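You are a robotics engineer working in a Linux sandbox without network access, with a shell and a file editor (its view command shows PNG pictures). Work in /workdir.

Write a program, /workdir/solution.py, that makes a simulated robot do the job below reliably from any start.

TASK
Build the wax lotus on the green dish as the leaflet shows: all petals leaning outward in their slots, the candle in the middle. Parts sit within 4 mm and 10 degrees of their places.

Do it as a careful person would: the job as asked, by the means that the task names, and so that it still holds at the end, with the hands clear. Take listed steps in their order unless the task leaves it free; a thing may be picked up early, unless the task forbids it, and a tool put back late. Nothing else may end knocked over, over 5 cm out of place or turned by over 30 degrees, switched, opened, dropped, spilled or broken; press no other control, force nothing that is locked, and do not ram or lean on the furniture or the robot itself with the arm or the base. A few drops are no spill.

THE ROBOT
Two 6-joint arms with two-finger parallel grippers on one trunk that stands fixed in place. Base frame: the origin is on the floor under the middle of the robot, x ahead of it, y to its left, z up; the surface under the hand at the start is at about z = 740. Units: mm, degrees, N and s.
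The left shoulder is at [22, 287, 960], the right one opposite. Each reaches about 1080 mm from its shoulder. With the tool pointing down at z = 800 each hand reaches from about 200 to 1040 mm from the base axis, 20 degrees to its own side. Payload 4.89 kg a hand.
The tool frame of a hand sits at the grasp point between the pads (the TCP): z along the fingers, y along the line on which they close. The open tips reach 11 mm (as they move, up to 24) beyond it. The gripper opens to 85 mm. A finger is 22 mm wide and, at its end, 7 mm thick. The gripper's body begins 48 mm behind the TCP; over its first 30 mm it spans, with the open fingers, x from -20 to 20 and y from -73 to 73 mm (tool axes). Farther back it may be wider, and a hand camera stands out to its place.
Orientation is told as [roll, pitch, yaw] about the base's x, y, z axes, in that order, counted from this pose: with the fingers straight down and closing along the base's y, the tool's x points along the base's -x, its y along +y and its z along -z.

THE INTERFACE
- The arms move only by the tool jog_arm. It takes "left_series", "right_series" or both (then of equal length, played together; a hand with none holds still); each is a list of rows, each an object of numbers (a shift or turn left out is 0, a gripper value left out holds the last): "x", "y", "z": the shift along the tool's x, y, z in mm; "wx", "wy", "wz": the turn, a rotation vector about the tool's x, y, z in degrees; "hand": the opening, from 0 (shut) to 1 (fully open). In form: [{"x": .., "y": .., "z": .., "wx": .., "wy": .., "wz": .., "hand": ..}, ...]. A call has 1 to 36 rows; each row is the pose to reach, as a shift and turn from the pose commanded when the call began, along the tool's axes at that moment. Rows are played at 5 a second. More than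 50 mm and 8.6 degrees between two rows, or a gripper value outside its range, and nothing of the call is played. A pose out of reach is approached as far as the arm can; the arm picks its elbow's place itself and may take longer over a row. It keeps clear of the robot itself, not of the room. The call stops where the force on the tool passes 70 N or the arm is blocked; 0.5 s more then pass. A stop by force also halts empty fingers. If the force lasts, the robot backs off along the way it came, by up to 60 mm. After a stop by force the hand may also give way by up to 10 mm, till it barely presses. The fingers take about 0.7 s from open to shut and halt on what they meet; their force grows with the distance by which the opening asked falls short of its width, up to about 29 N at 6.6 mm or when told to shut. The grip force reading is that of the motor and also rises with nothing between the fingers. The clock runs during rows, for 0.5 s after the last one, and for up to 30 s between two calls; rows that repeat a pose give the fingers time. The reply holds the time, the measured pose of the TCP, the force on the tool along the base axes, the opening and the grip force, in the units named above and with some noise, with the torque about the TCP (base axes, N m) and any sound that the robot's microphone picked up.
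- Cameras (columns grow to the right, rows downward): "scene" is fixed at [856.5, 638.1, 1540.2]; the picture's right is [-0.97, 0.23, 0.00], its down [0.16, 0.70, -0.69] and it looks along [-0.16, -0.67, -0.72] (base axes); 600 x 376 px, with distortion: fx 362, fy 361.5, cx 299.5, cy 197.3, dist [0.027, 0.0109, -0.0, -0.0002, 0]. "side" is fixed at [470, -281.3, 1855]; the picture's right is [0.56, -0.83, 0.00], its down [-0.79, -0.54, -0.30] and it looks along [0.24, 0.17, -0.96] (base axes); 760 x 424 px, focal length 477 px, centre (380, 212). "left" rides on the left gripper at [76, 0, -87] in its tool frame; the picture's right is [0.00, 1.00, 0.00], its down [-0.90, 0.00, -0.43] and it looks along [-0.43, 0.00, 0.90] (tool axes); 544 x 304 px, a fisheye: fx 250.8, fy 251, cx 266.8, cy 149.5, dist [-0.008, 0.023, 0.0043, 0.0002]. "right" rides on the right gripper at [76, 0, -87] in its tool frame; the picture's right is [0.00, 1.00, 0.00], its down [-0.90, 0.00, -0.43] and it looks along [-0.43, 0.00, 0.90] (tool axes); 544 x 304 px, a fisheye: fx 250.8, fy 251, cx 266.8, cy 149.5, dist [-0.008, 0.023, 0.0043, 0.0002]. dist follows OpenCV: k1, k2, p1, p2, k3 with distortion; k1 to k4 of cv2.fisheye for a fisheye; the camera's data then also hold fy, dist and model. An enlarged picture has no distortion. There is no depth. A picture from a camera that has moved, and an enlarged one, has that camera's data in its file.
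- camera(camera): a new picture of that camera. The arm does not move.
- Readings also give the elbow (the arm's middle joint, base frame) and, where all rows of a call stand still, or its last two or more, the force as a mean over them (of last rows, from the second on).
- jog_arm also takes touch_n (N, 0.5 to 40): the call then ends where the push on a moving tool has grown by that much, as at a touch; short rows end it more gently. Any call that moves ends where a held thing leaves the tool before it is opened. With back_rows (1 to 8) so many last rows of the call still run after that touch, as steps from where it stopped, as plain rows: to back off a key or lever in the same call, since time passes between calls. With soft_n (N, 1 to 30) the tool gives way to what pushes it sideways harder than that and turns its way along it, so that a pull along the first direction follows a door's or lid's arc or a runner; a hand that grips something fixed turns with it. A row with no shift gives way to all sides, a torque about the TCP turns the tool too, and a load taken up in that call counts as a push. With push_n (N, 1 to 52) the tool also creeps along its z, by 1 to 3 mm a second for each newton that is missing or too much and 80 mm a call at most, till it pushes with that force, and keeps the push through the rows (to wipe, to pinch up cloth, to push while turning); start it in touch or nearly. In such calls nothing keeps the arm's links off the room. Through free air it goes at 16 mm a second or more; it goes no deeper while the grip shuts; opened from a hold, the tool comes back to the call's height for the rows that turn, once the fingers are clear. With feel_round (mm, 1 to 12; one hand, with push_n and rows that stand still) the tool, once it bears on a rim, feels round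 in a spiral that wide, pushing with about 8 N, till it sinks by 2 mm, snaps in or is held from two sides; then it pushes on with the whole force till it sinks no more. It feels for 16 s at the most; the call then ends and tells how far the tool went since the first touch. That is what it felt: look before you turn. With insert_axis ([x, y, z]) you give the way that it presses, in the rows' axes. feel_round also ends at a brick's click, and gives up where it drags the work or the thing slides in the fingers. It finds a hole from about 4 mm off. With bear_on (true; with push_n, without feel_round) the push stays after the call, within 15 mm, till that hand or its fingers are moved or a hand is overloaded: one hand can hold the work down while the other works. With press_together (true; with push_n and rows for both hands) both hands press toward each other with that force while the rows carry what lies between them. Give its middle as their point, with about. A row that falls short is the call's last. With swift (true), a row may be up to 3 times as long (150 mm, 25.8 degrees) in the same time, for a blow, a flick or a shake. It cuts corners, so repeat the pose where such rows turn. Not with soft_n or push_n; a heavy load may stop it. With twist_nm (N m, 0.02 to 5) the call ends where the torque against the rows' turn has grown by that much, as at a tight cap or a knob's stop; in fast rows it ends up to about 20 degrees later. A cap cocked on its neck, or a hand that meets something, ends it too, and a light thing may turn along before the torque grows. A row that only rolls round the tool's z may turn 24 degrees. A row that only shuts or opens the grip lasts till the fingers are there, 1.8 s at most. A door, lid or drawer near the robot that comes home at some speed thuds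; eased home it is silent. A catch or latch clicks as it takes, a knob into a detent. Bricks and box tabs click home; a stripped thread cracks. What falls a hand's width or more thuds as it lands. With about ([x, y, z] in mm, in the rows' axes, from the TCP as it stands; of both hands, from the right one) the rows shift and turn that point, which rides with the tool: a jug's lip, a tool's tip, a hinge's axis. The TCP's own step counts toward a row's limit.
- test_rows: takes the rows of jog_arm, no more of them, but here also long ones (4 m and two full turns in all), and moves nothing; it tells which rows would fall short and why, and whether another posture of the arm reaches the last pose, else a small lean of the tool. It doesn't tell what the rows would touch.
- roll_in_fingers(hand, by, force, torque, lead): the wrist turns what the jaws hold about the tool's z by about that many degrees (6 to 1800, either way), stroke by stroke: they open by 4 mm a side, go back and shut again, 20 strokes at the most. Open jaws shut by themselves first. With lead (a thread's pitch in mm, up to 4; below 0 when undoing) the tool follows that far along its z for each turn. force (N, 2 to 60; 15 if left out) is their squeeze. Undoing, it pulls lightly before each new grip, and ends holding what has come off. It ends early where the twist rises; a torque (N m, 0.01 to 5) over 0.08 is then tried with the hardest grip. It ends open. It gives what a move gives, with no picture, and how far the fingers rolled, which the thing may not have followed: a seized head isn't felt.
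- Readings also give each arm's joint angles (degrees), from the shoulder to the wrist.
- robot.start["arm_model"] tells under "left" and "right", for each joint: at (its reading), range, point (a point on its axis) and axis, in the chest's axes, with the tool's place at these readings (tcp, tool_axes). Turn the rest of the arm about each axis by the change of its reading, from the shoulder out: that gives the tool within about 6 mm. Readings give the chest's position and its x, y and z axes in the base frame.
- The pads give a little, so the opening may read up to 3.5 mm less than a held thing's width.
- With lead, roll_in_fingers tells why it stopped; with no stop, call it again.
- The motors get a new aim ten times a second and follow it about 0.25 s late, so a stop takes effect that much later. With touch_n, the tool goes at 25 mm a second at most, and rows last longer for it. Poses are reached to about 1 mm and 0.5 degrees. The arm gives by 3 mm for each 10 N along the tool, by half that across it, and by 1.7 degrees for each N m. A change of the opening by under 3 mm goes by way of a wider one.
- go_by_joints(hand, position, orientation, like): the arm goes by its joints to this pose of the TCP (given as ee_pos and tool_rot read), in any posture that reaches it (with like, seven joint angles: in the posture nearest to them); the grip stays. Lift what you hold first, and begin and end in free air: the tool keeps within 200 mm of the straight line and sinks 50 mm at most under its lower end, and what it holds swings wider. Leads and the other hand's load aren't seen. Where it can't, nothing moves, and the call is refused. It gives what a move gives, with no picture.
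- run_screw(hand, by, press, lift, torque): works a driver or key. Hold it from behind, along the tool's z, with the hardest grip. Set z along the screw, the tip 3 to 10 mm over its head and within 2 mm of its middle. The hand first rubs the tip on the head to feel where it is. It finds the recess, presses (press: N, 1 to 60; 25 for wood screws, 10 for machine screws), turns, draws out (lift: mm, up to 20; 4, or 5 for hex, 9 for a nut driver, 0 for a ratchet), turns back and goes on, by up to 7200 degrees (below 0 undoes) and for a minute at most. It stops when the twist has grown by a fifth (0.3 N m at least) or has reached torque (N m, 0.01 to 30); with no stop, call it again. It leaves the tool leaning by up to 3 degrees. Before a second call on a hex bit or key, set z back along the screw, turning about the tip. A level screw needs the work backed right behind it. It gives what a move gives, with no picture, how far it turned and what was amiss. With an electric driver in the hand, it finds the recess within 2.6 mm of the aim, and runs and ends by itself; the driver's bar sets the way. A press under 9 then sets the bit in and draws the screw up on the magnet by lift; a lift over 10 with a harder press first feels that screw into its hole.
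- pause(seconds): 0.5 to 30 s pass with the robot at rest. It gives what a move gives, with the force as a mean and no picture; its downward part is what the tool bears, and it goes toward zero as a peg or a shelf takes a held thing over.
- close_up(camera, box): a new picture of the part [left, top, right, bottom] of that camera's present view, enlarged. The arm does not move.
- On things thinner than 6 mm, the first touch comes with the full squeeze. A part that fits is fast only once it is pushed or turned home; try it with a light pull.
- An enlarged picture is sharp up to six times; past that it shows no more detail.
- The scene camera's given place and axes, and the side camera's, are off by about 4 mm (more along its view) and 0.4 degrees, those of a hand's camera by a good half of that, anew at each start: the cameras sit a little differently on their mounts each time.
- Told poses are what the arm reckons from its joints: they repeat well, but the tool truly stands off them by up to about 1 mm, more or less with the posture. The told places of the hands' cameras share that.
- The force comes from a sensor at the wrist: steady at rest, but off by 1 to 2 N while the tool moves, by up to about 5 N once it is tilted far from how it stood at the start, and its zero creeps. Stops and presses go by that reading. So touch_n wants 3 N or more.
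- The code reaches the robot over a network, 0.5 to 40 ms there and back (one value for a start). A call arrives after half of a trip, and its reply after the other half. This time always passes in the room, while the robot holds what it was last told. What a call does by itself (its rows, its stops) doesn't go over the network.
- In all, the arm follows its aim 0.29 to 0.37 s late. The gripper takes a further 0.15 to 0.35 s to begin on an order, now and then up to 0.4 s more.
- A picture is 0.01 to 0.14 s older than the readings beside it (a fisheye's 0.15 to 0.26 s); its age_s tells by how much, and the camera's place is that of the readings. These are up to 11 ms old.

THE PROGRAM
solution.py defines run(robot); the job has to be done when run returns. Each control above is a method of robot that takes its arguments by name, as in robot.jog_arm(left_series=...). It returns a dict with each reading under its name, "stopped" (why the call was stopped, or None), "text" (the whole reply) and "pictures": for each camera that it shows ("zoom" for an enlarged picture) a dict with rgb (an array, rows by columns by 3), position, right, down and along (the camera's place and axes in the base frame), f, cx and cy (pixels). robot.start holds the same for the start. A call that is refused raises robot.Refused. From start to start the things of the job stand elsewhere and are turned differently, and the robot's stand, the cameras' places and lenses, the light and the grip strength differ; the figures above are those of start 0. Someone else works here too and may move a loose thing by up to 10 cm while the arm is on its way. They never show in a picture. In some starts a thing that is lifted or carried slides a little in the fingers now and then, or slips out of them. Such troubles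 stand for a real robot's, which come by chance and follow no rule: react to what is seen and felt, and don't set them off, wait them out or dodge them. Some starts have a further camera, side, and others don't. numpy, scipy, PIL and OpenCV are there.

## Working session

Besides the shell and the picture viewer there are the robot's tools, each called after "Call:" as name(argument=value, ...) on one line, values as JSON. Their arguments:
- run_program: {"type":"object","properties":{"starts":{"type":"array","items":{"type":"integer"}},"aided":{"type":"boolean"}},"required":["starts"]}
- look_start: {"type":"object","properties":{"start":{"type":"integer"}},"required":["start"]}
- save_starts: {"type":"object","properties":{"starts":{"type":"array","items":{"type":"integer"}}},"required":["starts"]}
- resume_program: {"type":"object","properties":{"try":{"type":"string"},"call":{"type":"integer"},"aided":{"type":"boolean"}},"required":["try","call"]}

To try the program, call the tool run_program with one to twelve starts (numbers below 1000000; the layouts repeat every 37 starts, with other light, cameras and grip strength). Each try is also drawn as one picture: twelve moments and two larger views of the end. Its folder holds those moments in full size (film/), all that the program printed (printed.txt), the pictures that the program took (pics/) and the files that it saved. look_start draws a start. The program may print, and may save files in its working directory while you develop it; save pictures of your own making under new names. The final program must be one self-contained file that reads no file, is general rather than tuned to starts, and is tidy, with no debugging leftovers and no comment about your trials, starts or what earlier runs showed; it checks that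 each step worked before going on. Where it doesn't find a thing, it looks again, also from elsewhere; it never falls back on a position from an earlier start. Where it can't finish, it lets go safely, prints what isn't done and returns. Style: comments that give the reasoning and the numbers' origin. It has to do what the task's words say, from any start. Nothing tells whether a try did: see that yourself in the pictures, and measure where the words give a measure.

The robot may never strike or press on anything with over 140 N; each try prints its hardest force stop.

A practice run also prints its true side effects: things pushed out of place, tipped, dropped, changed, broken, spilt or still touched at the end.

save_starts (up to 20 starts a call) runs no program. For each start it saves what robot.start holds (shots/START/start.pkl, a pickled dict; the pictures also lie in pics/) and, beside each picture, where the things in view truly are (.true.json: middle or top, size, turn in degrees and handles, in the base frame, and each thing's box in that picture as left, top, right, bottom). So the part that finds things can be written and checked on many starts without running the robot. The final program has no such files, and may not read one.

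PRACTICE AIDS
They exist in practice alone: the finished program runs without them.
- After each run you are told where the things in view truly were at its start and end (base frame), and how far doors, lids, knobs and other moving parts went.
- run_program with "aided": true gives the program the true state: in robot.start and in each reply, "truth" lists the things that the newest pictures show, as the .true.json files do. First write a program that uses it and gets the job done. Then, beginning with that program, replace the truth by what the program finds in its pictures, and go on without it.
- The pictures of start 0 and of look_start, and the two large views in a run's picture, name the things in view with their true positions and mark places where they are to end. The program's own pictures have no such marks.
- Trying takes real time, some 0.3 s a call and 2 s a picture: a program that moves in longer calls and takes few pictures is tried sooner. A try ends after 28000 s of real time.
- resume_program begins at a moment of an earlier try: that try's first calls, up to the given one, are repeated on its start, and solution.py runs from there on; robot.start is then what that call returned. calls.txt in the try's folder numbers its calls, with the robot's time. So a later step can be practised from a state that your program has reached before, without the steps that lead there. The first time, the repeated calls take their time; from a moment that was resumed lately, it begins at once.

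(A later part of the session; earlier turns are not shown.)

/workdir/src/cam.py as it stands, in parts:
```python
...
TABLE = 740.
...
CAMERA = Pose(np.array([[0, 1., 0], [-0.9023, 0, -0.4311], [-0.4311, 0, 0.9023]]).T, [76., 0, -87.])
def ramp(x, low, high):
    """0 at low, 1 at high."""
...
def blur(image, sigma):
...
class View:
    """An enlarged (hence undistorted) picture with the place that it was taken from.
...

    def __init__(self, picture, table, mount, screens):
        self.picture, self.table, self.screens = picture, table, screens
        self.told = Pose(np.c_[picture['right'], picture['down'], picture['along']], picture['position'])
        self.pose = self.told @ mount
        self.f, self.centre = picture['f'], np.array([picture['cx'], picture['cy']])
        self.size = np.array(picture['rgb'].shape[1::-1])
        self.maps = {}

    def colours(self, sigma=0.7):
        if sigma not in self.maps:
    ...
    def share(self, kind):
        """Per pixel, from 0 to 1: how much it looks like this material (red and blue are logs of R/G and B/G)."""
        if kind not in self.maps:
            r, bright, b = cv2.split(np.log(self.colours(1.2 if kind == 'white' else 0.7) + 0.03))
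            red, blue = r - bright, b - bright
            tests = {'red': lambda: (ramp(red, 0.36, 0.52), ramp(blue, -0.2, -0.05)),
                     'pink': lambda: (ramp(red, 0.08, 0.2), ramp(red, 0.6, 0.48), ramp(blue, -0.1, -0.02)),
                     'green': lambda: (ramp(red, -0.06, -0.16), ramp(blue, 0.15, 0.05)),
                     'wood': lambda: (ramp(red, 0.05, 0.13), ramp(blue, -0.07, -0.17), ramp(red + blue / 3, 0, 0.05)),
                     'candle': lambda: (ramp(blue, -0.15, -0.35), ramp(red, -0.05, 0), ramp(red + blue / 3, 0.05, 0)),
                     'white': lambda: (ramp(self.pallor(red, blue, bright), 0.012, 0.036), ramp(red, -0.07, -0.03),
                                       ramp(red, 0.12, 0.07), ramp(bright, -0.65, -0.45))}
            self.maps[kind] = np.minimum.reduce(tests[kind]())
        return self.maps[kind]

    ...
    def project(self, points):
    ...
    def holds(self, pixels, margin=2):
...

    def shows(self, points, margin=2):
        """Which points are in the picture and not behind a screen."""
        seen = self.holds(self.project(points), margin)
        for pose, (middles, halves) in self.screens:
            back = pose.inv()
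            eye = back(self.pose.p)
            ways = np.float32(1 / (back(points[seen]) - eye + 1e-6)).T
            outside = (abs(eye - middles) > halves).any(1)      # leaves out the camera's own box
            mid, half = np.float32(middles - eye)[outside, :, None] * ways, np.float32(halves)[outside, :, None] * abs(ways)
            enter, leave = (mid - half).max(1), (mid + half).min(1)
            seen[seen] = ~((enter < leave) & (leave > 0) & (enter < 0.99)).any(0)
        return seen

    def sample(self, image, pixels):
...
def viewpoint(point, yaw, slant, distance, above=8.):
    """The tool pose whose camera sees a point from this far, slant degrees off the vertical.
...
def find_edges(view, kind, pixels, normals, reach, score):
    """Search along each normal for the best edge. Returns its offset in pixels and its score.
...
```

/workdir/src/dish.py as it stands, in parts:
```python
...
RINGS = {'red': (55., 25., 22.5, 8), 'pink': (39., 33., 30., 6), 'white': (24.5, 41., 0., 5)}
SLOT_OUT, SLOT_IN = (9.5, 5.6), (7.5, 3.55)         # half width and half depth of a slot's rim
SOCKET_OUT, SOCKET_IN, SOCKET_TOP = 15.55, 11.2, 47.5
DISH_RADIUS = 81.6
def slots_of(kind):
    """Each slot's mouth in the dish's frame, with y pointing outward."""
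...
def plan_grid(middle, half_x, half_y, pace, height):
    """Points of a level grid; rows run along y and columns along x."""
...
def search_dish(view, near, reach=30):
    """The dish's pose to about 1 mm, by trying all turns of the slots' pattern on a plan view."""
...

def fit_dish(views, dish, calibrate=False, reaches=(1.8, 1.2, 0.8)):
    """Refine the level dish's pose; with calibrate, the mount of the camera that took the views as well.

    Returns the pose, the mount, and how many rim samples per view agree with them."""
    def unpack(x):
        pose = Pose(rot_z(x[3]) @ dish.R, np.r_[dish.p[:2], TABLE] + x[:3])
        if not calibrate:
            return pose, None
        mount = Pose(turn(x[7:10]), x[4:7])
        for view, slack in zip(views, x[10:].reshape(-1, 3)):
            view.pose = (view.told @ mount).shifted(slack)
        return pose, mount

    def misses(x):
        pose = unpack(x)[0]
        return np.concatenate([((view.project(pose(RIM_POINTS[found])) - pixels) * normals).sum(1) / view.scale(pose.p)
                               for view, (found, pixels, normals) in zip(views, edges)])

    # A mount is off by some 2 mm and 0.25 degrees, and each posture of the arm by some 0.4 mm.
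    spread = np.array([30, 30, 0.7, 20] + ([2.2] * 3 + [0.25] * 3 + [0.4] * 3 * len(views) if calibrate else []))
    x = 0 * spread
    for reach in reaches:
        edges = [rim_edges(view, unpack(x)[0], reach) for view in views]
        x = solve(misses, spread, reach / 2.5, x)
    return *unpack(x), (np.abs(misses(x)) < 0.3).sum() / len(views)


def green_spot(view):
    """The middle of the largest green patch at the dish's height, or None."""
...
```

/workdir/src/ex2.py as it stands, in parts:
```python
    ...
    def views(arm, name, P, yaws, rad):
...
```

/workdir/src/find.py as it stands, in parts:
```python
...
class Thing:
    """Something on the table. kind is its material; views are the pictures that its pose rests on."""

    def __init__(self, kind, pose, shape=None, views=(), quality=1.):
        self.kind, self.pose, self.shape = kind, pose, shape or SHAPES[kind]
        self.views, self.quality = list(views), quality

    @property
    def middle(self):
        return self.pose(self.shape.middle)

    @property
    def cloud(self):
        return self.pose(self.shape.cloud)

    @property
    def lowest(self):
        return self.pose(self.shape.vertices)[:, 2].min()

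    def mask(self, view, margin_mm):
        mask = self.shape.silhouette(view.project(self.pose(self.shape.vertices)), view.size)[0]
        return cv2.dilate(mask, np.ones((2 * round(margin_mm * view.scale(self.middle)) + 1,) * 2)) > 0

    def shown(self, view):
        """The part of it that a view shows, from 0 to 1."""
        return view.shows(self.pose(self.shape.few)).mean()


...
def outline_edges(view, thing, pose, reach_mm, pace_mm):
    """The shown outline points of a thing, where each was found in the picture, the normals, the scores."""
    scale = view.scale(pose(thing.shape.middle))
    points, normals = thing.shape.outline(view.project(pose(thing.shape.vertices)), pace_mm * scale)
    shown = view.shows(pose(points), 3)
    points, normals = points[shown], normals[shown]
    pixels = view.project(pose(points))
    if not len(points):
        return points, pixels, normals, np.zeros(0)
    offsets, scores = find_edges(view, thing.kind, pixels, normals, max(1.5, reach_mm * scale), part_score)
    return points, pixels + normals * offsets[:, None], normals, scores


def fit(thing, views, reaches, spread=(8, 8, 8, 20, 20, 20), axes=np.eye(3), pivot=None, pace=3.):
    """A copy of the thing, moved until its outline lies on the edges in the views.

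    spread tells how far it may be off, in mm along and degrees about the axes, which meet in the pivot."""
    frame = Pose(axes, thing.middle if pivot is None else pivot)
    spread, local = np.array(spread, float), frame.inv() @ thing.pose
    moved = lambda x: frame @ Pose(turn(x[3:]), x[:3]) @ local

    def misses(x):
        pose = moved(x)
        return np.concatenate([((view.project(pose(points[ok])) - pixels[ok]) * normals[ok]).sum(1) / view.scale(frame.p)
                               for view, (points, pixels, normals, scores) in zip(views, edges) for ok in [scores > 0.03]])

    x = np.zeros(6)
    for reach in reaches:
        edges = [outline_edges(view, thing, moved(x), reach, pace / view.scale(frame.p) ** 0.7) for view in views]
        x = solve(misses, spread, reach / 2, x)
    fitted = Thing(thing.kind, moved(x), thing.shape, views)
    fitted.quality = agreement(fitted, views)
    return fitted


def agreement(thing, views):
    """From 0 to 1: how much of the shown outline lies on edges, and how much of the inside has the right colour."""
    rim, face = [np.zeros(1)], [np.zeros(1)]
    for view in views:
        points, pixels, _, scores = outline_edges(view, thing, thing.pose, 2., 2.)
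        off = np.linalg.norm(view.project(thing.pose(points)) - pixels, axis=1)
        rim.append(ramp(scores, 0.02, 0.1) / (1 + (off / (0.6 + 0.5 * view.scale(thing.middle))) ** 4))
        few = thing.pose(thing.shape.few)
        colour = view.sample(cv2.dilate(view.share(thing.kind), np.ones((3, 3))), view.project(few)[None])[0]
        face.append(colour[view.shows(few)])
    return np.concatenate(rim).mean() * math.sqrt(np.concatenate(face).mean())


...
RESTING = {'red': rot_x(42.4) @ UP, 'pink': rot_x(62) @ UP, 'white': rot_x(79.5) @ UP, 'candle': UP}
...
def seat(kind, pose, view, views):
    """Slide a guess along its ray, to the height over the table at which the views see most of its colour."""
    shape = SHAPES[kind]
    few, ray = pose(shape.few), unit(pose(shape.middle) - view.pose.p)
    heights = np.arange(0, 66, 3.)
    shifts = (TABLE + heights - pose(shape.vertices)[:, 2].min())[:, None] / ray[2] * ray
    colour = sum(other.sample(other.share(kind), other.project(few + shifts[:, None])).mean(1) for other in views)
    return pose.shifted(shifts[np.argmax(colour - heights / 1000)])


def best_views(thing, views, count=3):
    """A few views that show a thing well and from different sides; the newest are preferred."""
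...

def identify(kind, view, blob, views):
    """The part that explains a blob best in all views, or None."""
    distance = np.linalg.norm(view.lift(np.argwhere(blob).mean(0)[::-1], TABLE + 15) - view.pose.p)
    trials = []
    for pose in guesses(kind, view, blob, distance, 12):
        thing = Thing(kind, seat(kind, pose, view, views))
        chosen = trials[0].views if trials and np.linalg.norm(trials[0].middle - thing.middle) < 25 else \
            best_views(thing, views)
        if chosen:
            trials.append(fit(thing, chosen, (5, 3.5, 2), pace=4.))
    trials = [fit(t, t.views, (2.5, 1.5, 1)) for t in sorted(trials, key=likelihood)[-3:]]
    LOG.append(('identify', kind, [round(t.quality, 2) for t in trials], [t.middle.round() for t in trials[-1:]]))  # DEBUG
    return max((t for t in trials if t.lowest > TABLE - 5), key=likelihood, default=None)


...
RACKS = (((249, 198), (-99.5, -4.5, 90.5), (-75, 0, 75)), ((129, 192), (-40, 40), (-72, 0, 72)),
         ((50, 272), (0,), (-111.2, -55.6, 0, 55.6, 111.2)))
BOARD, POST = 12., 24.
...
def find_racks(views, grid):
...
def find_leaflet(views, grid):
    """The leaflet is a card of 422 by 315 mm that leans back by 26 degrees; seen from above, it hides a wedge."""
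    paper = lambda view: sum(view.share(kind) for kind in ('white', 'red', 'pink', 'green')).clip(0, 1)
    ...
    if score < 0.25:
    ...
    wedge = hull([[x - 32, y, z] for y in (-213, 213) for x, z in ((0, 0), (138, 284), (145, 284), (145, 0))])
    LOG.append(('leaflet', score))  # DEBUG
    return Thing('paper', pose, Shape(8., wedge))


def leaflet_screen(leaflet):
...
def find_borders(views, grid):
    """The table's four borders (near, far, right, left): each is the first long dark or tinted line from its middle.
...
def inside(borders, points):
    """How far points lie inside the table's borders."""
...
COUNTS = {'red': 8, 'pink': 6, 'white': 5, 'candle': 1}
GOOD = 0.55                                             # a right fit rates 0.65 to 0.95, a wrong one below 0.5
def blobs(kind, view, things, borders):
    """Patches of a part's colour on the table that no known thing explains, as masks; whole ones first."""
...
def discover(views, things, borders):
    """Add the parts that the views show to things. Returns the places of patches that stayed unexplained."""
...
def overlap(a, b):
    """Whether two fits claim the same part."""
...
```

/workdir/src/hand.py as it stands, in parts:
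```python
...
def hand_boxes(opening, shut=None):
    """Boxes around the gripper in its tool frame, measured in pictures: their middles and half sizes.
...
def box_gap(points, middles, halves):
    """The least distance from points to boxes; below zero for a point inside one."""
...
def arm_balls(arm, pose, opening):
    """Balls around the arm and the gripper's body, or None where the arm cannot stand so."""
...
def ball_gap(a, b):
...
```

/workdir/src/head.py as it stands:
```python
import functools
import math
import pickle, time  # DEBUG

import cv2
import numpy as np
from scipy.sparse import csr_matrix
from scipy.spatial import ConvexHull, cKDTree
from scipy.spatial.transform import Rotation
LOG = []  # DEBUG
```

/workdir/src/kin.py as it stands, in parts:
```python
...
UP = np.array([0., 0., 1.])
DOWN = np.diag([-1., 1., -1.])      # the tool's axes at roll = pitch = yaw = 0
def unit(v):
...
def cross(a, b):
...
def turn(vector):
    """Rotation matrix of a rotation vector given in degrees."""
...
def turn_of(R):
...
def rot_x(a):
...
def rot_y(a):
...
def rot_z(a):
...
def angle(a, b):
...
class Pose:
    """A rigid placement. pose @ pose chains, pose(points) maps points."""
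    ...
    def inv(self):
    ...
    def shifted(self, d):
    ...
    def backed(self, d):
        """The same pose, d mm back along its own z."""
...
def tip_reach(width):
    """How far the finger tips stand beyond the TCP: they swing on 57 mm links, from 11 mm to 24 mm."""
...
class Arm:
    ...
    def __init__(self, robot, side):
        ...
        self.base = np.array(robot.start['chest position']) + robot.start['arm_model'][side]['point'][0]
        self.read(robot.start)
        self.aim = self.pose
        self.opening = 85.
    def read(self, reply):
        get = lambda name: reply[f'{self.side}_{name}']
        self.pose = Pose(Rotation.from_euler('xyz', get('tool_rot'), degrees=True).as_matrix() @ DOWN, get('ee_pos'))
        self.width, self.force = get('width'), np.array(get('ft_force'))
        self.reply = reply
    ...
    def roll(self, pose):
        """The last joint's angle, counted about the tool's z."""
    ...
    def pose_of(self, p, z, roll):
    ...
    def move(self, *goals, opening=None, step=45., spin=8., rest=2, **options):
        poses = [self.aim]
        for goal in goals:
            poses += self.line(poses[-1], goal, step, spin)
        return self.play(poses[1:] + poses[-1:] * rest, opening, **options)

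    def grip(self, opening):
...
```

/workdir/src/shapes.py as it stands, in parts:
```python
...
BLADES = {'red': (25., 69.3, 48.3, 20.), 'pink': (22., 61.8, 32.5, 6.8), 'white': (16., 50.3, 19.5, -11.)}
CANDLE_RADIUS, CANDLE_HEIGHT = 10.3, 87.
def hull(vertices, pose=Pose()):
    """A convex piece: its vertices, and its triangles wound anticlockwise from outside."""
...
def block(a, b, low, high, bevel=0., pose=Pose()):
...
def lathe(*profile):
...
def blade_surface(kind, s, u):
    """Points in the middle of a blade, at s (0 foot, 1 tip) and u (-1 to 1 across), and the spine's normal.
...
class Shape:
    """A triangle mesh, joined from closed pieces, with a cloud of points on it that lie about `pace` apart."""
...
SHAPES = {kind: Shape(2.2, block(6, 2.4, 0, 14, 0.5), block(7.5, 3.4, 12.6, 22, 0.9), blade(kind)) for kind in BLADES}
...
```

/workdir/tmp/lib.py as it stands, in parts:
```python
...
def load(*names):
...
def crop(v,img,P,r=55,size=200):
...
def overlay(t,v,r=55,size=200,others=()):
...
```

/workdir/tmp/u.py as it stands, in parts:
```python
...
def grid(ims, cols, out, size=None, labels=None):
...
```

View /workdir/tmp/o1.png

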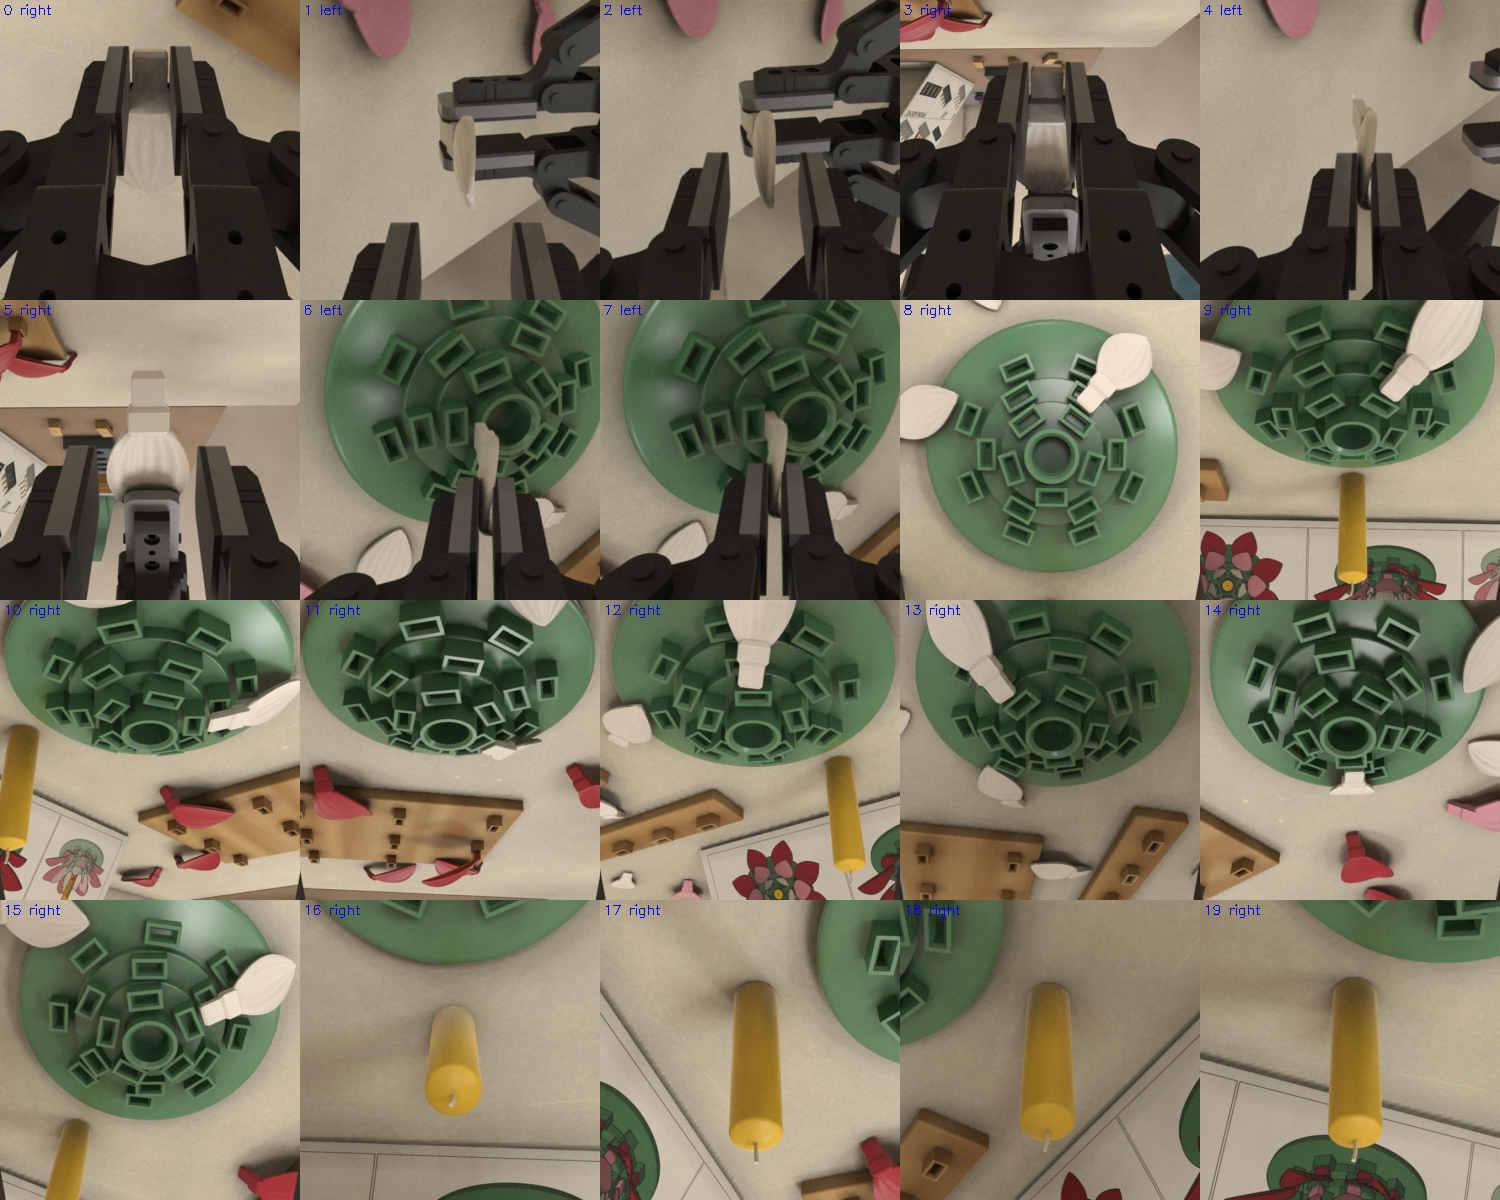

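View /workdir/tmp/o.png

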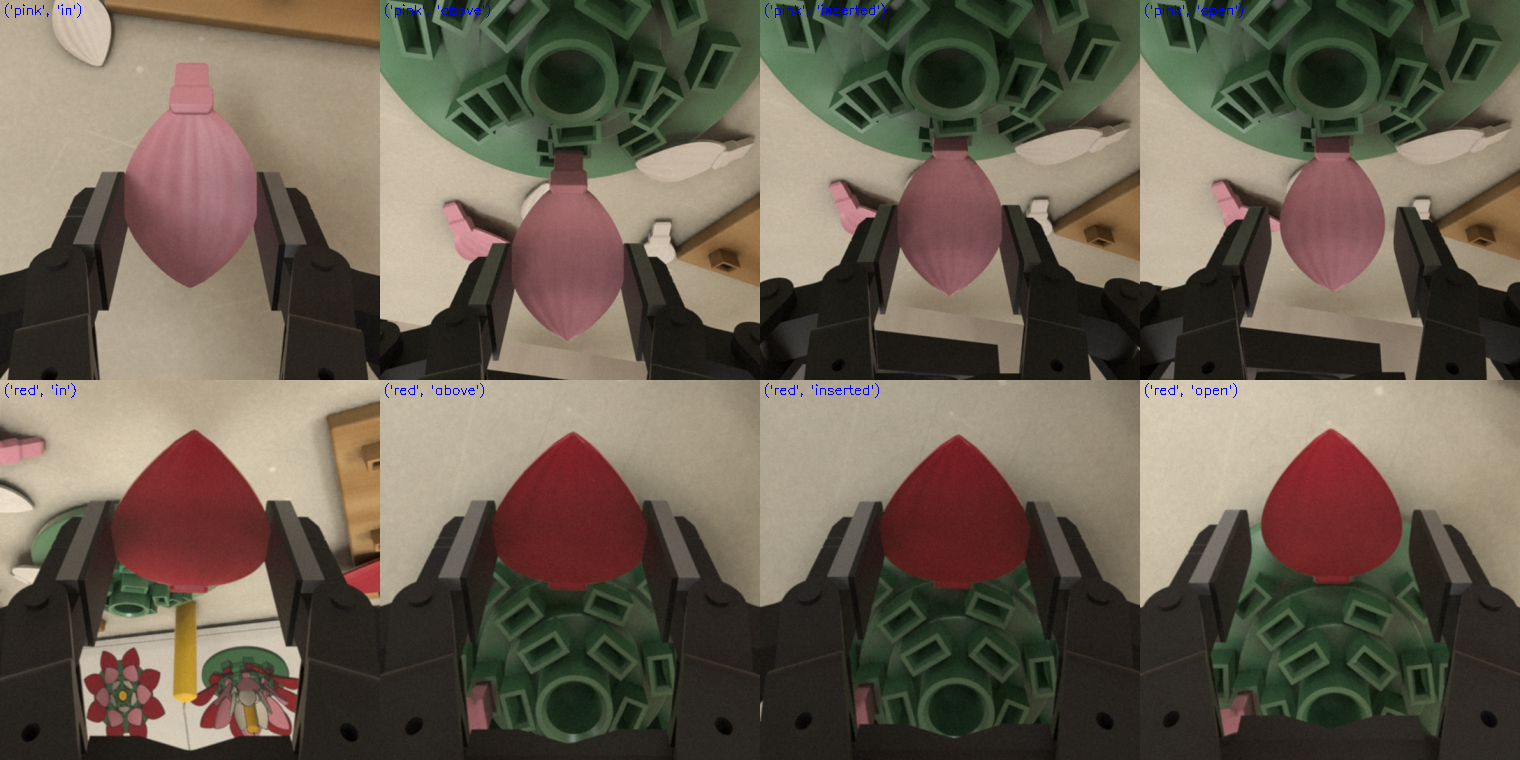

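```bash
cd /workdir && python - <<'E'
import re
p='src/cam.py'; s=open(p).read()
s=s.replace('''    def __init__(self, picture, table, mount, screens):
        self.picture, self.table, self.screens = picture, table, screens
        self.told = Pose(np.c_[picture['right'], picture['down'], picture['along']], picture['position'])
        self.pose = self.told @ mount
''','''    def __init__(self, picture, table, mount, screens, offset=0.):
        self.picture, self.table, self.screens = picture, table, screens
        self.told = Pose(np.c_[picture['right'], picture['down'], picture['along']], picture['position']).shifted(offset)
        self.pose = self.mounted = self.told @ mount
''')
open(p,'w').write(s)
p='src/find.py'; s=open(p).read()
s=s.replace('''def fit(thing, views, reaches, spread=(8, 8, 8, 20, 20, 20), axes=np.eye(3), pivot=None, pace=3.):
    """A copy of the thing, moved until its outline lies on the edges in the views.

    spread tells how far it may be off, in mm along and degrees about the axes, which meet in the pivot."""
    frame = Pose(axes, thing.middle if pivot is None else pivot)
    spread, local = np.array(spread, float), frame.inv() @ thing.pose
    moved = lambda x: frame @ Pose(turn(x[3:]), x[:3]) @ local
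''','''def fit(thing, views, reaches, spread=(8, 8, 8, 20, 20, 20), axes=np.eye(3), pivot=None, pace=3.):
    """A copy of the thing, moved until its outline lies on the edges in the views.

    spread tells how far it may be off, in mm along and degrees about the axes, which meet in the pivot.
    Three more values tell how far the last view may be off, if the other arm took it."""
    frame = Pose(axes, thing.middle if pivot is None else pivot)
    spread, local = np.array(spread, float), frame.inv() @ thing.pose

    def moved(x):
        if len(x) > 6:
            views[-1].pose = views[-1].mounted.shifted(x[6:])
        return frame @ Pose(turn(x[3:6]), x[:3]) @ local
''').replace("    x = np.zeros(6)\n    for reach in reaches:\n        edges = [outline_edges","    x = 0 * spread\n    for reach in reaches:\n        edges = [outline_edges")
open(p,'w').write(s)
E
cat > tmp/t.py <<'E'
from lib import *
import time
g=load('head','kin','hand','cam','shapes','dish','find');globals().update(g)
np.set_printoptions(suppress=True,linewidth=220,precision=2)
tb,M,D=pickle.load(open('tmp/cal.pkl','rb'))[0];D=Pose(*D)
def grasp(G, w, th, side, xo, depth):
    t = math.radians(th)
    z = np.array([0, math.sin(t), -math.cos(t)]); x = side * np.array([0, -math.cos(t), -math.sin(t)])
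    return Pose(np.c_[x, np.cross(z, x), z], np.array(G) - x * xo - z * (tip_reach(w) - depth))
o=pickle.load(open('runs/009_start0/ex.pkl','rb'));ims=[];lab=[]
for kind,side,gr,w in (('pink','right',grasp([0,12.6,49],44,27,1,0,6),44),('red','left',grasp([0,24.5,46],50,20,-1,0,8),50)):
    for tag in ('in','above','inserted'):
        pic,p,R=o[kind,tag];T=Pose(R,p)
        v=View(pic,tb[side],Pose(*M[side]),[(T,hand_boxes(w))])
        if tag=='in': print('axes',(T.R@CAMERA.R).T@v.told.R,v.f,v.centre,T.inv()(v.told.p))
        t0=time.time()
        t=fit(Thing(kind,T@gr.inv()),[v],(4,2.5,1.5,1,.7),(3,.5,3,3,8,5),T.R,T([0,0,14]))
        d=gr@T.inv()@t.pose
        print(kind,tag,round(t.quality,2),d.p,turn_of(d.R),'world',t.pose.p,round(time.time()-t0,2))
        if tag!='in':
            D2,_,n=fit_dish([v],D);print('   dish',D2.p-D.p,turn_of(D2.R@D.R.T)[2],n,[ (s.inv()@D2.inv())(t.pose.p) for s in slots_of(kind) if np.linalg.norm((D2@s).p-t.pose.p)<16])
        ims.append(overlay(t,v,55,360));lab.append(tag)
L=[l for l in pickle.load(open('runs/011_start0/log.pkl','rb')) if l[0]=='view']
mk=lambda i,extra=[]:View(L[i][2],tb[L[i][1]],Pose(*M[L[i][1]]),[(Pose(L[i][3],L[i][4]),hand_boxes(round(L[i][5])))]+[(Pose(L[j][3],L[j][4]),hand_boxes(round(L[j][5]))) for j in extra])
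al=math.radians(20);z = -np.array([0, math.sin(al), math.cos(al)]); y = np.array([0, math.cos(al), -math.sin(al)])
h=Pose(np.c_[np.cross(-y, z), -y, z], np.array([0, 7.0, 54]) - z * 24)
T=Pose(L[4][3],L[4][4]);V=[mk(4,[5]),mk(5,[4])]
t=fit(Thing('white',T@h.inv()),V,(6,4,2.5,1.5,1,.7),(3,1,3,8,8,8,1.5,1.5,1.5),T.R,T([0,0,18]))
d=h@T.inv()@t.pose;print('white',t.quality,d.p,turn_of(d.R),V[1].pose.p-V[1].mounted.p);hh=t.pose.inv()@T;print(hh.R,hh([0,0,24.4]))
for v in V: ims+=[overlay(t,v,50,360),crop(v,np.uint8(v.share('white')*255),t.middle,50,360)];lab+=['','']
T=Pose(L[6][3],L[6][4]);v=mk(6)
t=fit(Thing('white',T@hh.inv()),[v],(2.5,1.5,1,.7),(1,.5,1,2,3,2),T.R,T([0,0,18]))
d=hh@T.inv()@t.pose;print('white',t.quality,d.p,turn_of(d.R))
D2,_,n=fit_dish([v],D);print('   dish',D2.p-D.p,turn_of(D2.R@D.R.T)[2],n,[ (s.inv()@D2.inv())(t.pose.p) for s in slots_of('white') if np.linalg.norm((D2@s).p-t.pose.p)<16])
ims+=[overlay(t,v,50,360),crop(v,np.uint8(v.share('white')*255),t.middle,50,360)];lab+=['','']
grid(ims,4,'tmp/o.png',labels=lab)
E
python tmp/t.py
```

```text
axes [[ 1. -0. -0.]
 [ 0.  1. -0.]
 [ 0.  0.  1.]] 578.9 [274.2 194.1] [ 74.02  -0.03 -87.02]
pink in 0.84 [-0.56  1.   -0.63] [-0.78  0.64  0.07] world [ 586.83 -312.45  820.31] 0.04
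pink above 0.83 [-0.07  1.11 -2.63] [-1.01  0.29 -0.18] world [ 714.29 -114.9   774.51] 0.03
   dish [-0.94 -1.96 -0.82] 0.07080239283959716 271.0 [array([0.56, 0.84, 1.92])]
pink inserted 0.77 [ 0.71  2.88 -3.6 ] [ 1.27  0.17 -0.25] world [ 712.96 -115.41  760.44] 0.03
   dish [-0.95 -1.46 -0.96] 0.06232020811579914 261.0 [array([  0.34,   2.48, -12.01])]
axes [[ 1. -0.  0.]
 [ 0.  1. -0.]
 [-0.  0.  1.]] 562.0 [272.7 106.8] [ 76.46   0.87 -87.06]
red in 0.94 [ 0.76 -0.78 -1.92] [ 0.02 -0.67 -1.94] world [631.31   4.03 821.4 ] 0.03
red above 0.93 [-0.49 -0.58 -2.83] [-0.22 -0.95 -2.37] world [727.43 -45.51 765.49] 0.03
   dish [-0.11 -0.38  0.04] -0.02051882742487117 59.0 [array([-2.3 , -1.73,  0.04])]
red inserted 0.95 [-0.41 -0.4  -3.12] [-0.26 -0.92 -2.16] world [728.71 -44.68 761.9 ] 0.03
   dish [-0.08 -0.3  -0.07] 0.022828077770094504 43.0 [array([-0.81, -1.51, -3.44])]
white 0.38057719991015193 [-0.33 -6.64  5.11] [-8.05  0.16 -3.43] [ 0.21 -1.58 -0.12]
[[ 1.    0.06  0.02]
 [ 0.06 -0.98 -0.21]
 [ 0.01  0.21 -0.98]] [-0.42  6.58 49.93]
white 0.05745575139036806 [ 1.42  0.26 -1.1 ] [-0.15 -0.86 -0.81]
   dish [0.13 0.02 0.08] 0.04319291085785703 365.0 [array([-0.62, -7.96,  8.62])]
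```

View /workdir/tmp/o.png

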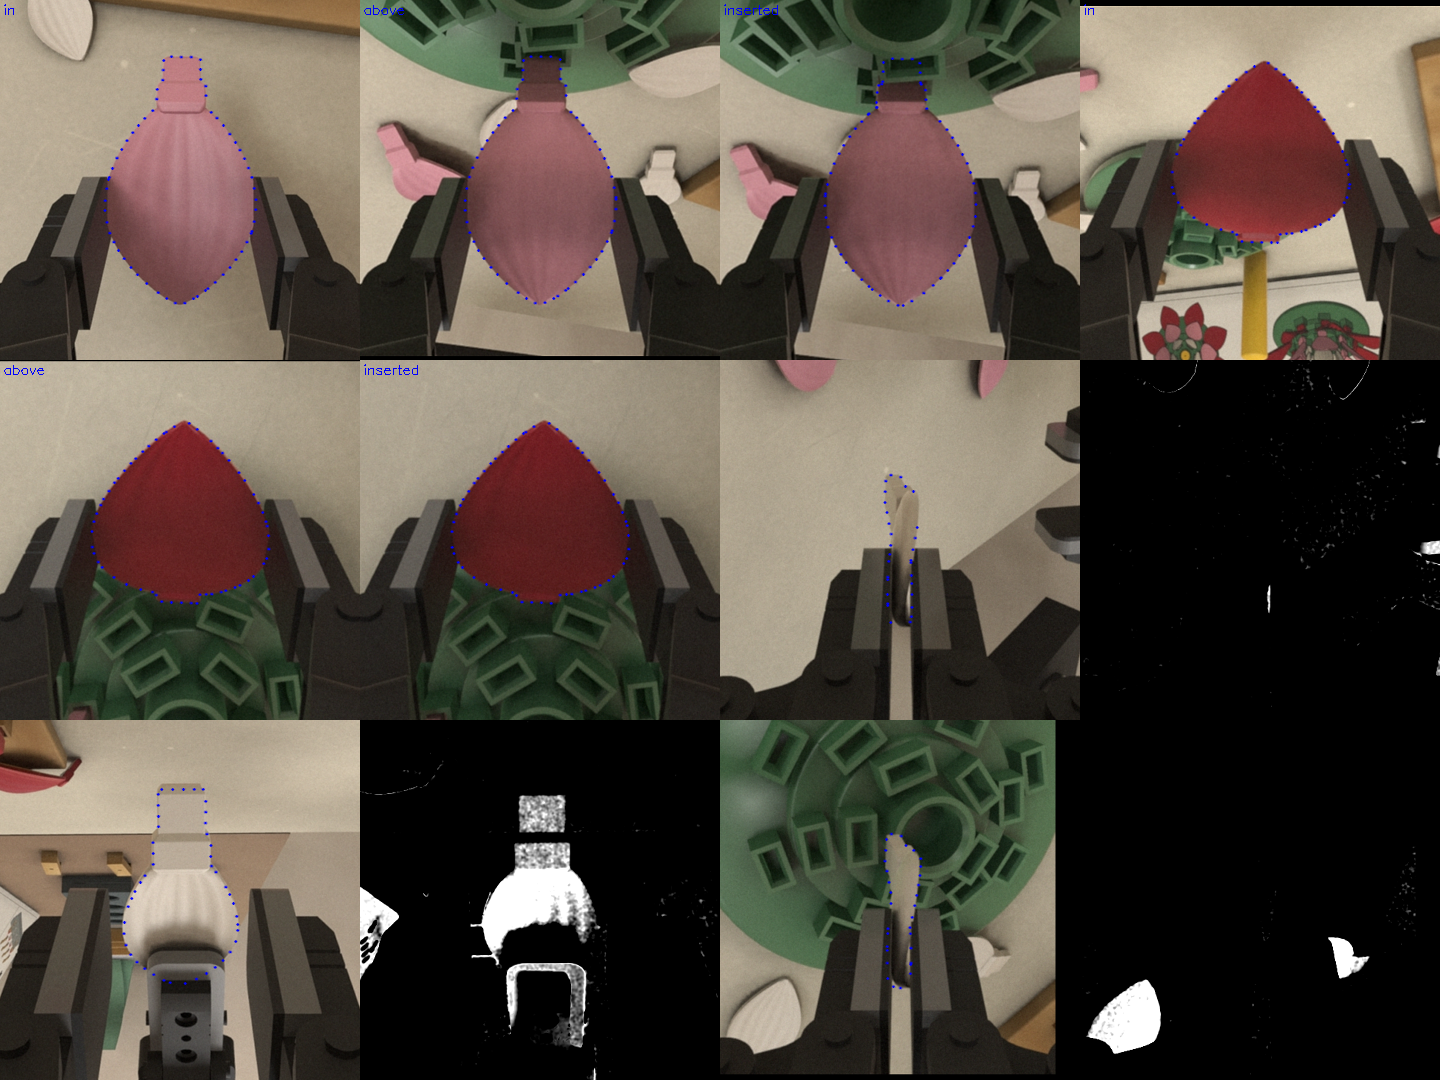

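```bash
cd /workdir && df -h . | tail -1 && python - <<'E'
p='src/cam.py'; s=open(p).read()
s=s.replace('''        self.maps = {}

''','''        self.maps, self.depths = {}, None

''',1)
s=s.replace('''                                       ramp(red, 0.12, 0.07), ramp(bright, -0.65, -0.45))}
            self.maps[kind] = np.minimum.reduce(tests[kind]())
''','''                                       ramp(red, 0.12, 0.07), ramp(bright, -0.65, -0.45)),
                     # Lit from the side, white wax has the table's colour; it then stands out on all else only.
                     'pale': lambda: (np.maximum(self.share('white'), 0.6), ramp(red, -0.08, -0.04), ramp(red, 0.2, 0.13),
                                      ramp(blue, -0.24, -0.16), ramp(bright, -1.3, -0.9))}
            self.maps[kind] = np.minimum.reduce(tests[kind]())
''')
s=s.replace('''    def shows(self, points, margin=2):
        """Which points are in the picture and not behind a screen."""
        seen = self.holds(self.project(points), margin)
''','''    def behind(self, things):
        """From now on these things hide what lies behind them; their nearest point counts in each 3 mm cell."""
        points = np.concatenate([thing.cloud for thing in things] + [np.zeros((0, 3))])
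        points = points[self.holds(self.project(points))]
        depths = (points - self.pose.p) @ self.pose.R[:, 2]
        self.cell = 3 * self.f / max(80., np.median(np.r_[depths, 200]))
        self.depths = np.full(np.int32(self.size / self.cell) + 1, np.inf)
        np.minimum.at(self.depths, tuple(np.int32(self.project(points) / self.cell).T), depths)
        return self

    def shows(self, points, margin=2):
        """Which points are in the picture and not behind a screen or a thing."""
        pixels = self.project(points)
        seen = self.holds(pixels, margin)
        if self.depths is not None:
            nearest = self.depths[tuple(np.int32(pixels[seen] / self.cell).T)]
            seen[seen] = (points[seen] - self.pose.p) @ self.pose.R[:, 2] < nearest + 3
''')
open(p,'w').write(s)

p='src/find.py'; s=open(p).read()
s=s.replace('''    """Something on the table. kind is its material; views are the pictures that its pose rests on."""

    def __init__(self, kind, pose, shape=None, views=(), quality=1.):
        self.kind, self.pose, self.shape = kind, pose, shape or SHAPES[kind]
        self.views, self.quality = list(views), quality
''','''    """Something on the table. colour names the test for its material; slot tells where it has been built in."""

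    def __init__(self, kind, pose, shape=None):
        self.kind, self.colour, self.pose, self.shape = kind, kind, pose, shape or SHAPES[kind]
        self.views, self.quality, self.slot = [], 1., None

    def at(self, pose):
        """A copy at another pose."""
        other = copy.copy(self)
        other.pose = pose
        return other
''')
s=s.replace('''    fitted = Thing(thing.kind, moved(x), thing.shape, views)
    fitted.quality = agreement(fitted, views)
''','''    fitted = thing.at(moved(x))
    fitted.views, fitted.quality = views, agreement(fitted, views)
''')
s=s.replace("find_edges(view, thing.kind,","find_edges(view, thing.colour,").replace("cv2.dilate(view.share(thing.kind)","cv2.dilate(view.share(thing.colour)")
s=s.replace("heights = np.arange(0, 66, 3.)","heights = np.arange(0, 76, 3.)")
s=s.replace('''    LOG.append(('identify', kind, [round(t.quality, 2) for t in trials], [t.middle.round() for t in trials[-1:]]))  # DEBUG
    return max((t for t in trials if t.lowest > TABLE - 5), key=likelihood, default=None)
''','''    best = max((t for t in trials if t.lowest > TABLE - 5), key=likelihood, default=None)
    return right_way_up(best) if best and kind == 'candle' else best
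''')
s=s.replace('''def identify(kind''','''def right_way_up(candle):
    """The candle's ends look alike but for the 10 mm of wick, which shows as fine detail beyond one of them."""
    def wick(thing):
        points = thing.pose(plan_grid((0, 0), 2, 2, 1, 0).reshape(-1, 1, 3) + UP * (CANDLE_HEIGHT + np.c_[5:10]))
        total = 0.
        for view in thing.views:
            bright, scale = view.colours()[..., 1], view.scale(thing.middle)
            total += view.sample(abs(blur(bright, 0.4 * scale) - blur(bright, 1.5 * scale)), view.project(points)).mean()
        return total

    ways = candle, candle.at(candle.pose @ Pose(rot_x(180), UP * CANDLE_HEIGHT))
    return max(ways, key=wick if abs(candle.pose.R[2, 2]) < 0.5 else lambda way: way.pose.R[2, 2])


def identify(kind''')
s=s.replace("    LOG.append(('leaflet', score))  # DEBUG\n","")
open(p,'w').write(s)

p='src/dish.py'; s=open(p).read()
s=s.replace("def fit_dish(views, dish, calibrate=False, reaches=(1.8, 1.2, 0.8)):","def fit_dish(views, dish, reaches, spread=(30, 30, 0.7, 20), calibrate=False):")
s=s.replace('''    """Refine the level dish's pose; with calibrate, the mount of the camera that took the views as well.

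''','''    """Refine the level dish's pose; with calibrate, the mount of the camera that took the views as well.

    spread tells how far the pose may be off in x, y, z and yaw.
''')
s=s.replace("np.array([30, 30, 0.7, 20] + ([2.2]","np.array(list(spread) + ([2.2]")
open(p,'w').write(s)

p='src/kin.py'; s=open(p).read()
s=s.replace('''        self.read(robot.start)
''','''        self.offset = np.zeros(3)                       # added to told places, so that both arms agree on the dish
        self.read(robot.start)
''')
s=s.replace('''        self.pose = Pose(Rotation.from_euler('xyz', get('tool_rot'), degrees=True).as_matrix() @ DOWN, get('ee_pos'))
''','''        R = Rotation.from_euler('xyz', get('tool_rot'), degrees=True).as_matrix() @ DOWN
        self.pose = Pose(R, get('ee_pos') + self.offset)
''')
s=s.replace('''        for goal in goals:
            poses += self.line(poses[-1], goal, step, spin)
''','''        for goal in goals:
            if max(goal.gap(poses[-1])) > 0.01 or goal is goals[-1]:
                poses += self.line(poses[-1], goal, step, spin)
''')
open(p,'w').write(s)
p='src/head.py'; s=open(p).read()
open(p,'w').write('''import copy
import functools
import itertools
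import math

import cv2
import numpy as np
from scipy.sparse import csr_matrix
from scipy.spatial import ConvexHull, cKDTree
from scipy.spatial.transform import Rotation

''')
E
cat > src/plan.py <<'E'


# ---------------------------------------------------------------- grasps, and the room that they need
FLIP = Pose(rot_z(180))                                 # the same grasp with the camera on the other side
SINK = {'red': 11.4, 'pink': 11.4, 'white': 11.4, 'candle': 15.}    # how deep a part goes into its slot
MAX_TILT = 58.                                          # beyond that the hand camera nears the table
CRUISE = TABLE + 115                                    # clears the standing candle and the flower, both 97 mm high
HOVER = 120.                                            # from this far back the camera sees past the fingers
NEVER = math.inf


class Grasp:
    """The tool's pose in a part's frame, the part's width there, and a cost that grows with the risk.

    play is the gap between each open finger and the part; settled is the pose once the pads have squared it."""

    def __init__(self, kind, name, pose, width, play, cost=0., settled=None):
        self.kind, self.name, self.pose, self.width, self.play, self.cost = kind, name, pose, width, play, cost
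        self.settled, self.opening = settled or pose, round(width + 2 * play)
        self.release = round(width + (8 if name in ('tip', 'side') else 6))      # there is little room in the flower

    @functools.cached_property
    def both_ways(self):
        return self, Grasp(self.kind, self.name, self.pose @ FLIP, self.width, self.play, self.cost, self.settled @ FLIP)

    @functools.cached_property
    def fits(self):
        """Whether the fingers meet the part only where they are meant to. A cupped blade fills no flat gap."""
        width = self.opening - 3 if self.name in ('tip', 'side') else self.width + 1
        cloud = SHAPES[self.kind].cloud
        return min(box_gap(self.settled.inv()(cloud), *hand_boxes(width)),
                   box_gap(self.pose.inv()(cloud), *hand_boxes(self.opening - 2))) > -0.1


def fan(kind, name, spot, closing, first, angles, width, play, cost, depths, offsets=(0,), slants=(0,)):
    """Grasps on one spot. The tool comes along `first`, turned about the closing line by each angle;
    the spot lies `depth` behind the finger tips and `offset` off the pads' middle."""
    closing = unit(closing)
    for a, depth, offset, slant in itertools.product(angles, depths, offsets, slants):
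        z = turn(closing * a) @ unit(first)
        R = np.c_[cross(closing, z), closing, z]
        pose, settled = (Pose(axes, spot - axes @ [offset, 0, tip_reach(width) - depth]) for axes in (R @ rot_x(slant), R))
        hold = min(depth, 11 - abs(offset))             # the spot's distance from the pad's border
        risk = max(0, 7 - hold) ** 2 / 12 + abs(offset) / 40 + abs(slant) / 20
        yield Grasp(kind, name, pose, width, play, cost + risk, settled)


@functools.lru_cache(maxsize=None)
def grasps_of(kind):
    X, Y, around = np.eye(3)[0], np.eye(3)[1], range(-180, 180, 10)
    if kind == 'candle':
        return [grasp for bearing in range(0, 360, 15) for grasp in
                fan(kind, 'top', UP * (CANDLE_HEIGHT - 12), rot_z(bearing) @ X, -UP, range(0, 91, 15), 20.5, 7, 0, (8,))]
    width, length = 2 * BLADES[kind][0], BLADES[kind][1]
    rim, collar = blade_surface(kind, 0.5, 1.)[0] * [0, 1, 1], 16.5 * UP
    spine, normal = blade_surface(kind, 1 - 9 / length, 0.)
    # Across a cupped blade the pads stand some 5 mm apart.
    found = [*fan(kind, 'edges', rim, X, -UP, around, width, 4.5, 0, (3.5, 5.5, 8), (-6, 0, 6)),
             *fan(kind, 'collar', collar, X, -UP, around, 15., 3.5, 0.3, (2.5, 4.5, 7), (-7.5, -4, 0, 4, 7.5), (0, -20, 20)),
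             *fan(kind, 'flat', collar - 2 * UP, Y, UP, range(-120, 121, 15), 6.8, 4.5, 1, (4, 7), (-6, 0, 6)),
             *fan(kind, 'tip', spine + normal, normal, cross(X, normal), range(-30, 31, 15), 5., 9, 0.5, (9,))]
    for side in (1, -1):
        (edge, inner), normal = blade_surface(kind, 0.5, np.array([side, side * (1 - 20 / width)]))
        closing = cross(inner - edge, cross(X, normal[0]))
        found += fan(kind, 'side', (edge + inner) / 2, closing, inner - edge, range(-45, 46, 15), 3.5, 6, 2, (5,))
    return found


@functools.lru_cache(maxsize=None)
def hand_wires(opening, shut):
    """Points along the edges of the fingers' boxes."""
    steps = np.linspace(-1, 1, 9)
    cube = np.array([np.roll([a, b, t], k) for k in range(3) for a in (-1, 1) for b in (-1, 1) for t in steps])
    middles, halves = hand_boxes(opening, shut)
    return (middles[:10, None] + halves[:10, None] * cube).reshape(-1, 3)


def gap_between(a, b):
    """The least gap between the fingers of two hands that hold one part by these grasps."""
    return min(box_gap((v.settled.inv() @ u.settled)(hand_wires(u.opening, u.width)), *hand_boxes(v.opening, v.width))
               for u, v in ((a, b), (b, a)))


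def tightness(gap, enough):
    """A cost for a narrow gap: none from `enough` on, 3 at a touch."""
    return 3 * max(0., 1 - gap / enough) ** 2


def tilt_of(pose):
    return math.degrees(math.acos(max(-1., min(1., -pose.R[2, 2]))))


def finger_tips(pose, opening, shut=None):
    """The height of the fingers' lowest point."""
    middles, halves = (boxes[:8] for boxes in hand_boxes(opening, shut))
    return (middles @ pose.R[2] - halves @ abs(pose.R[2])).min() + pose.p[2]


def dish_shape():
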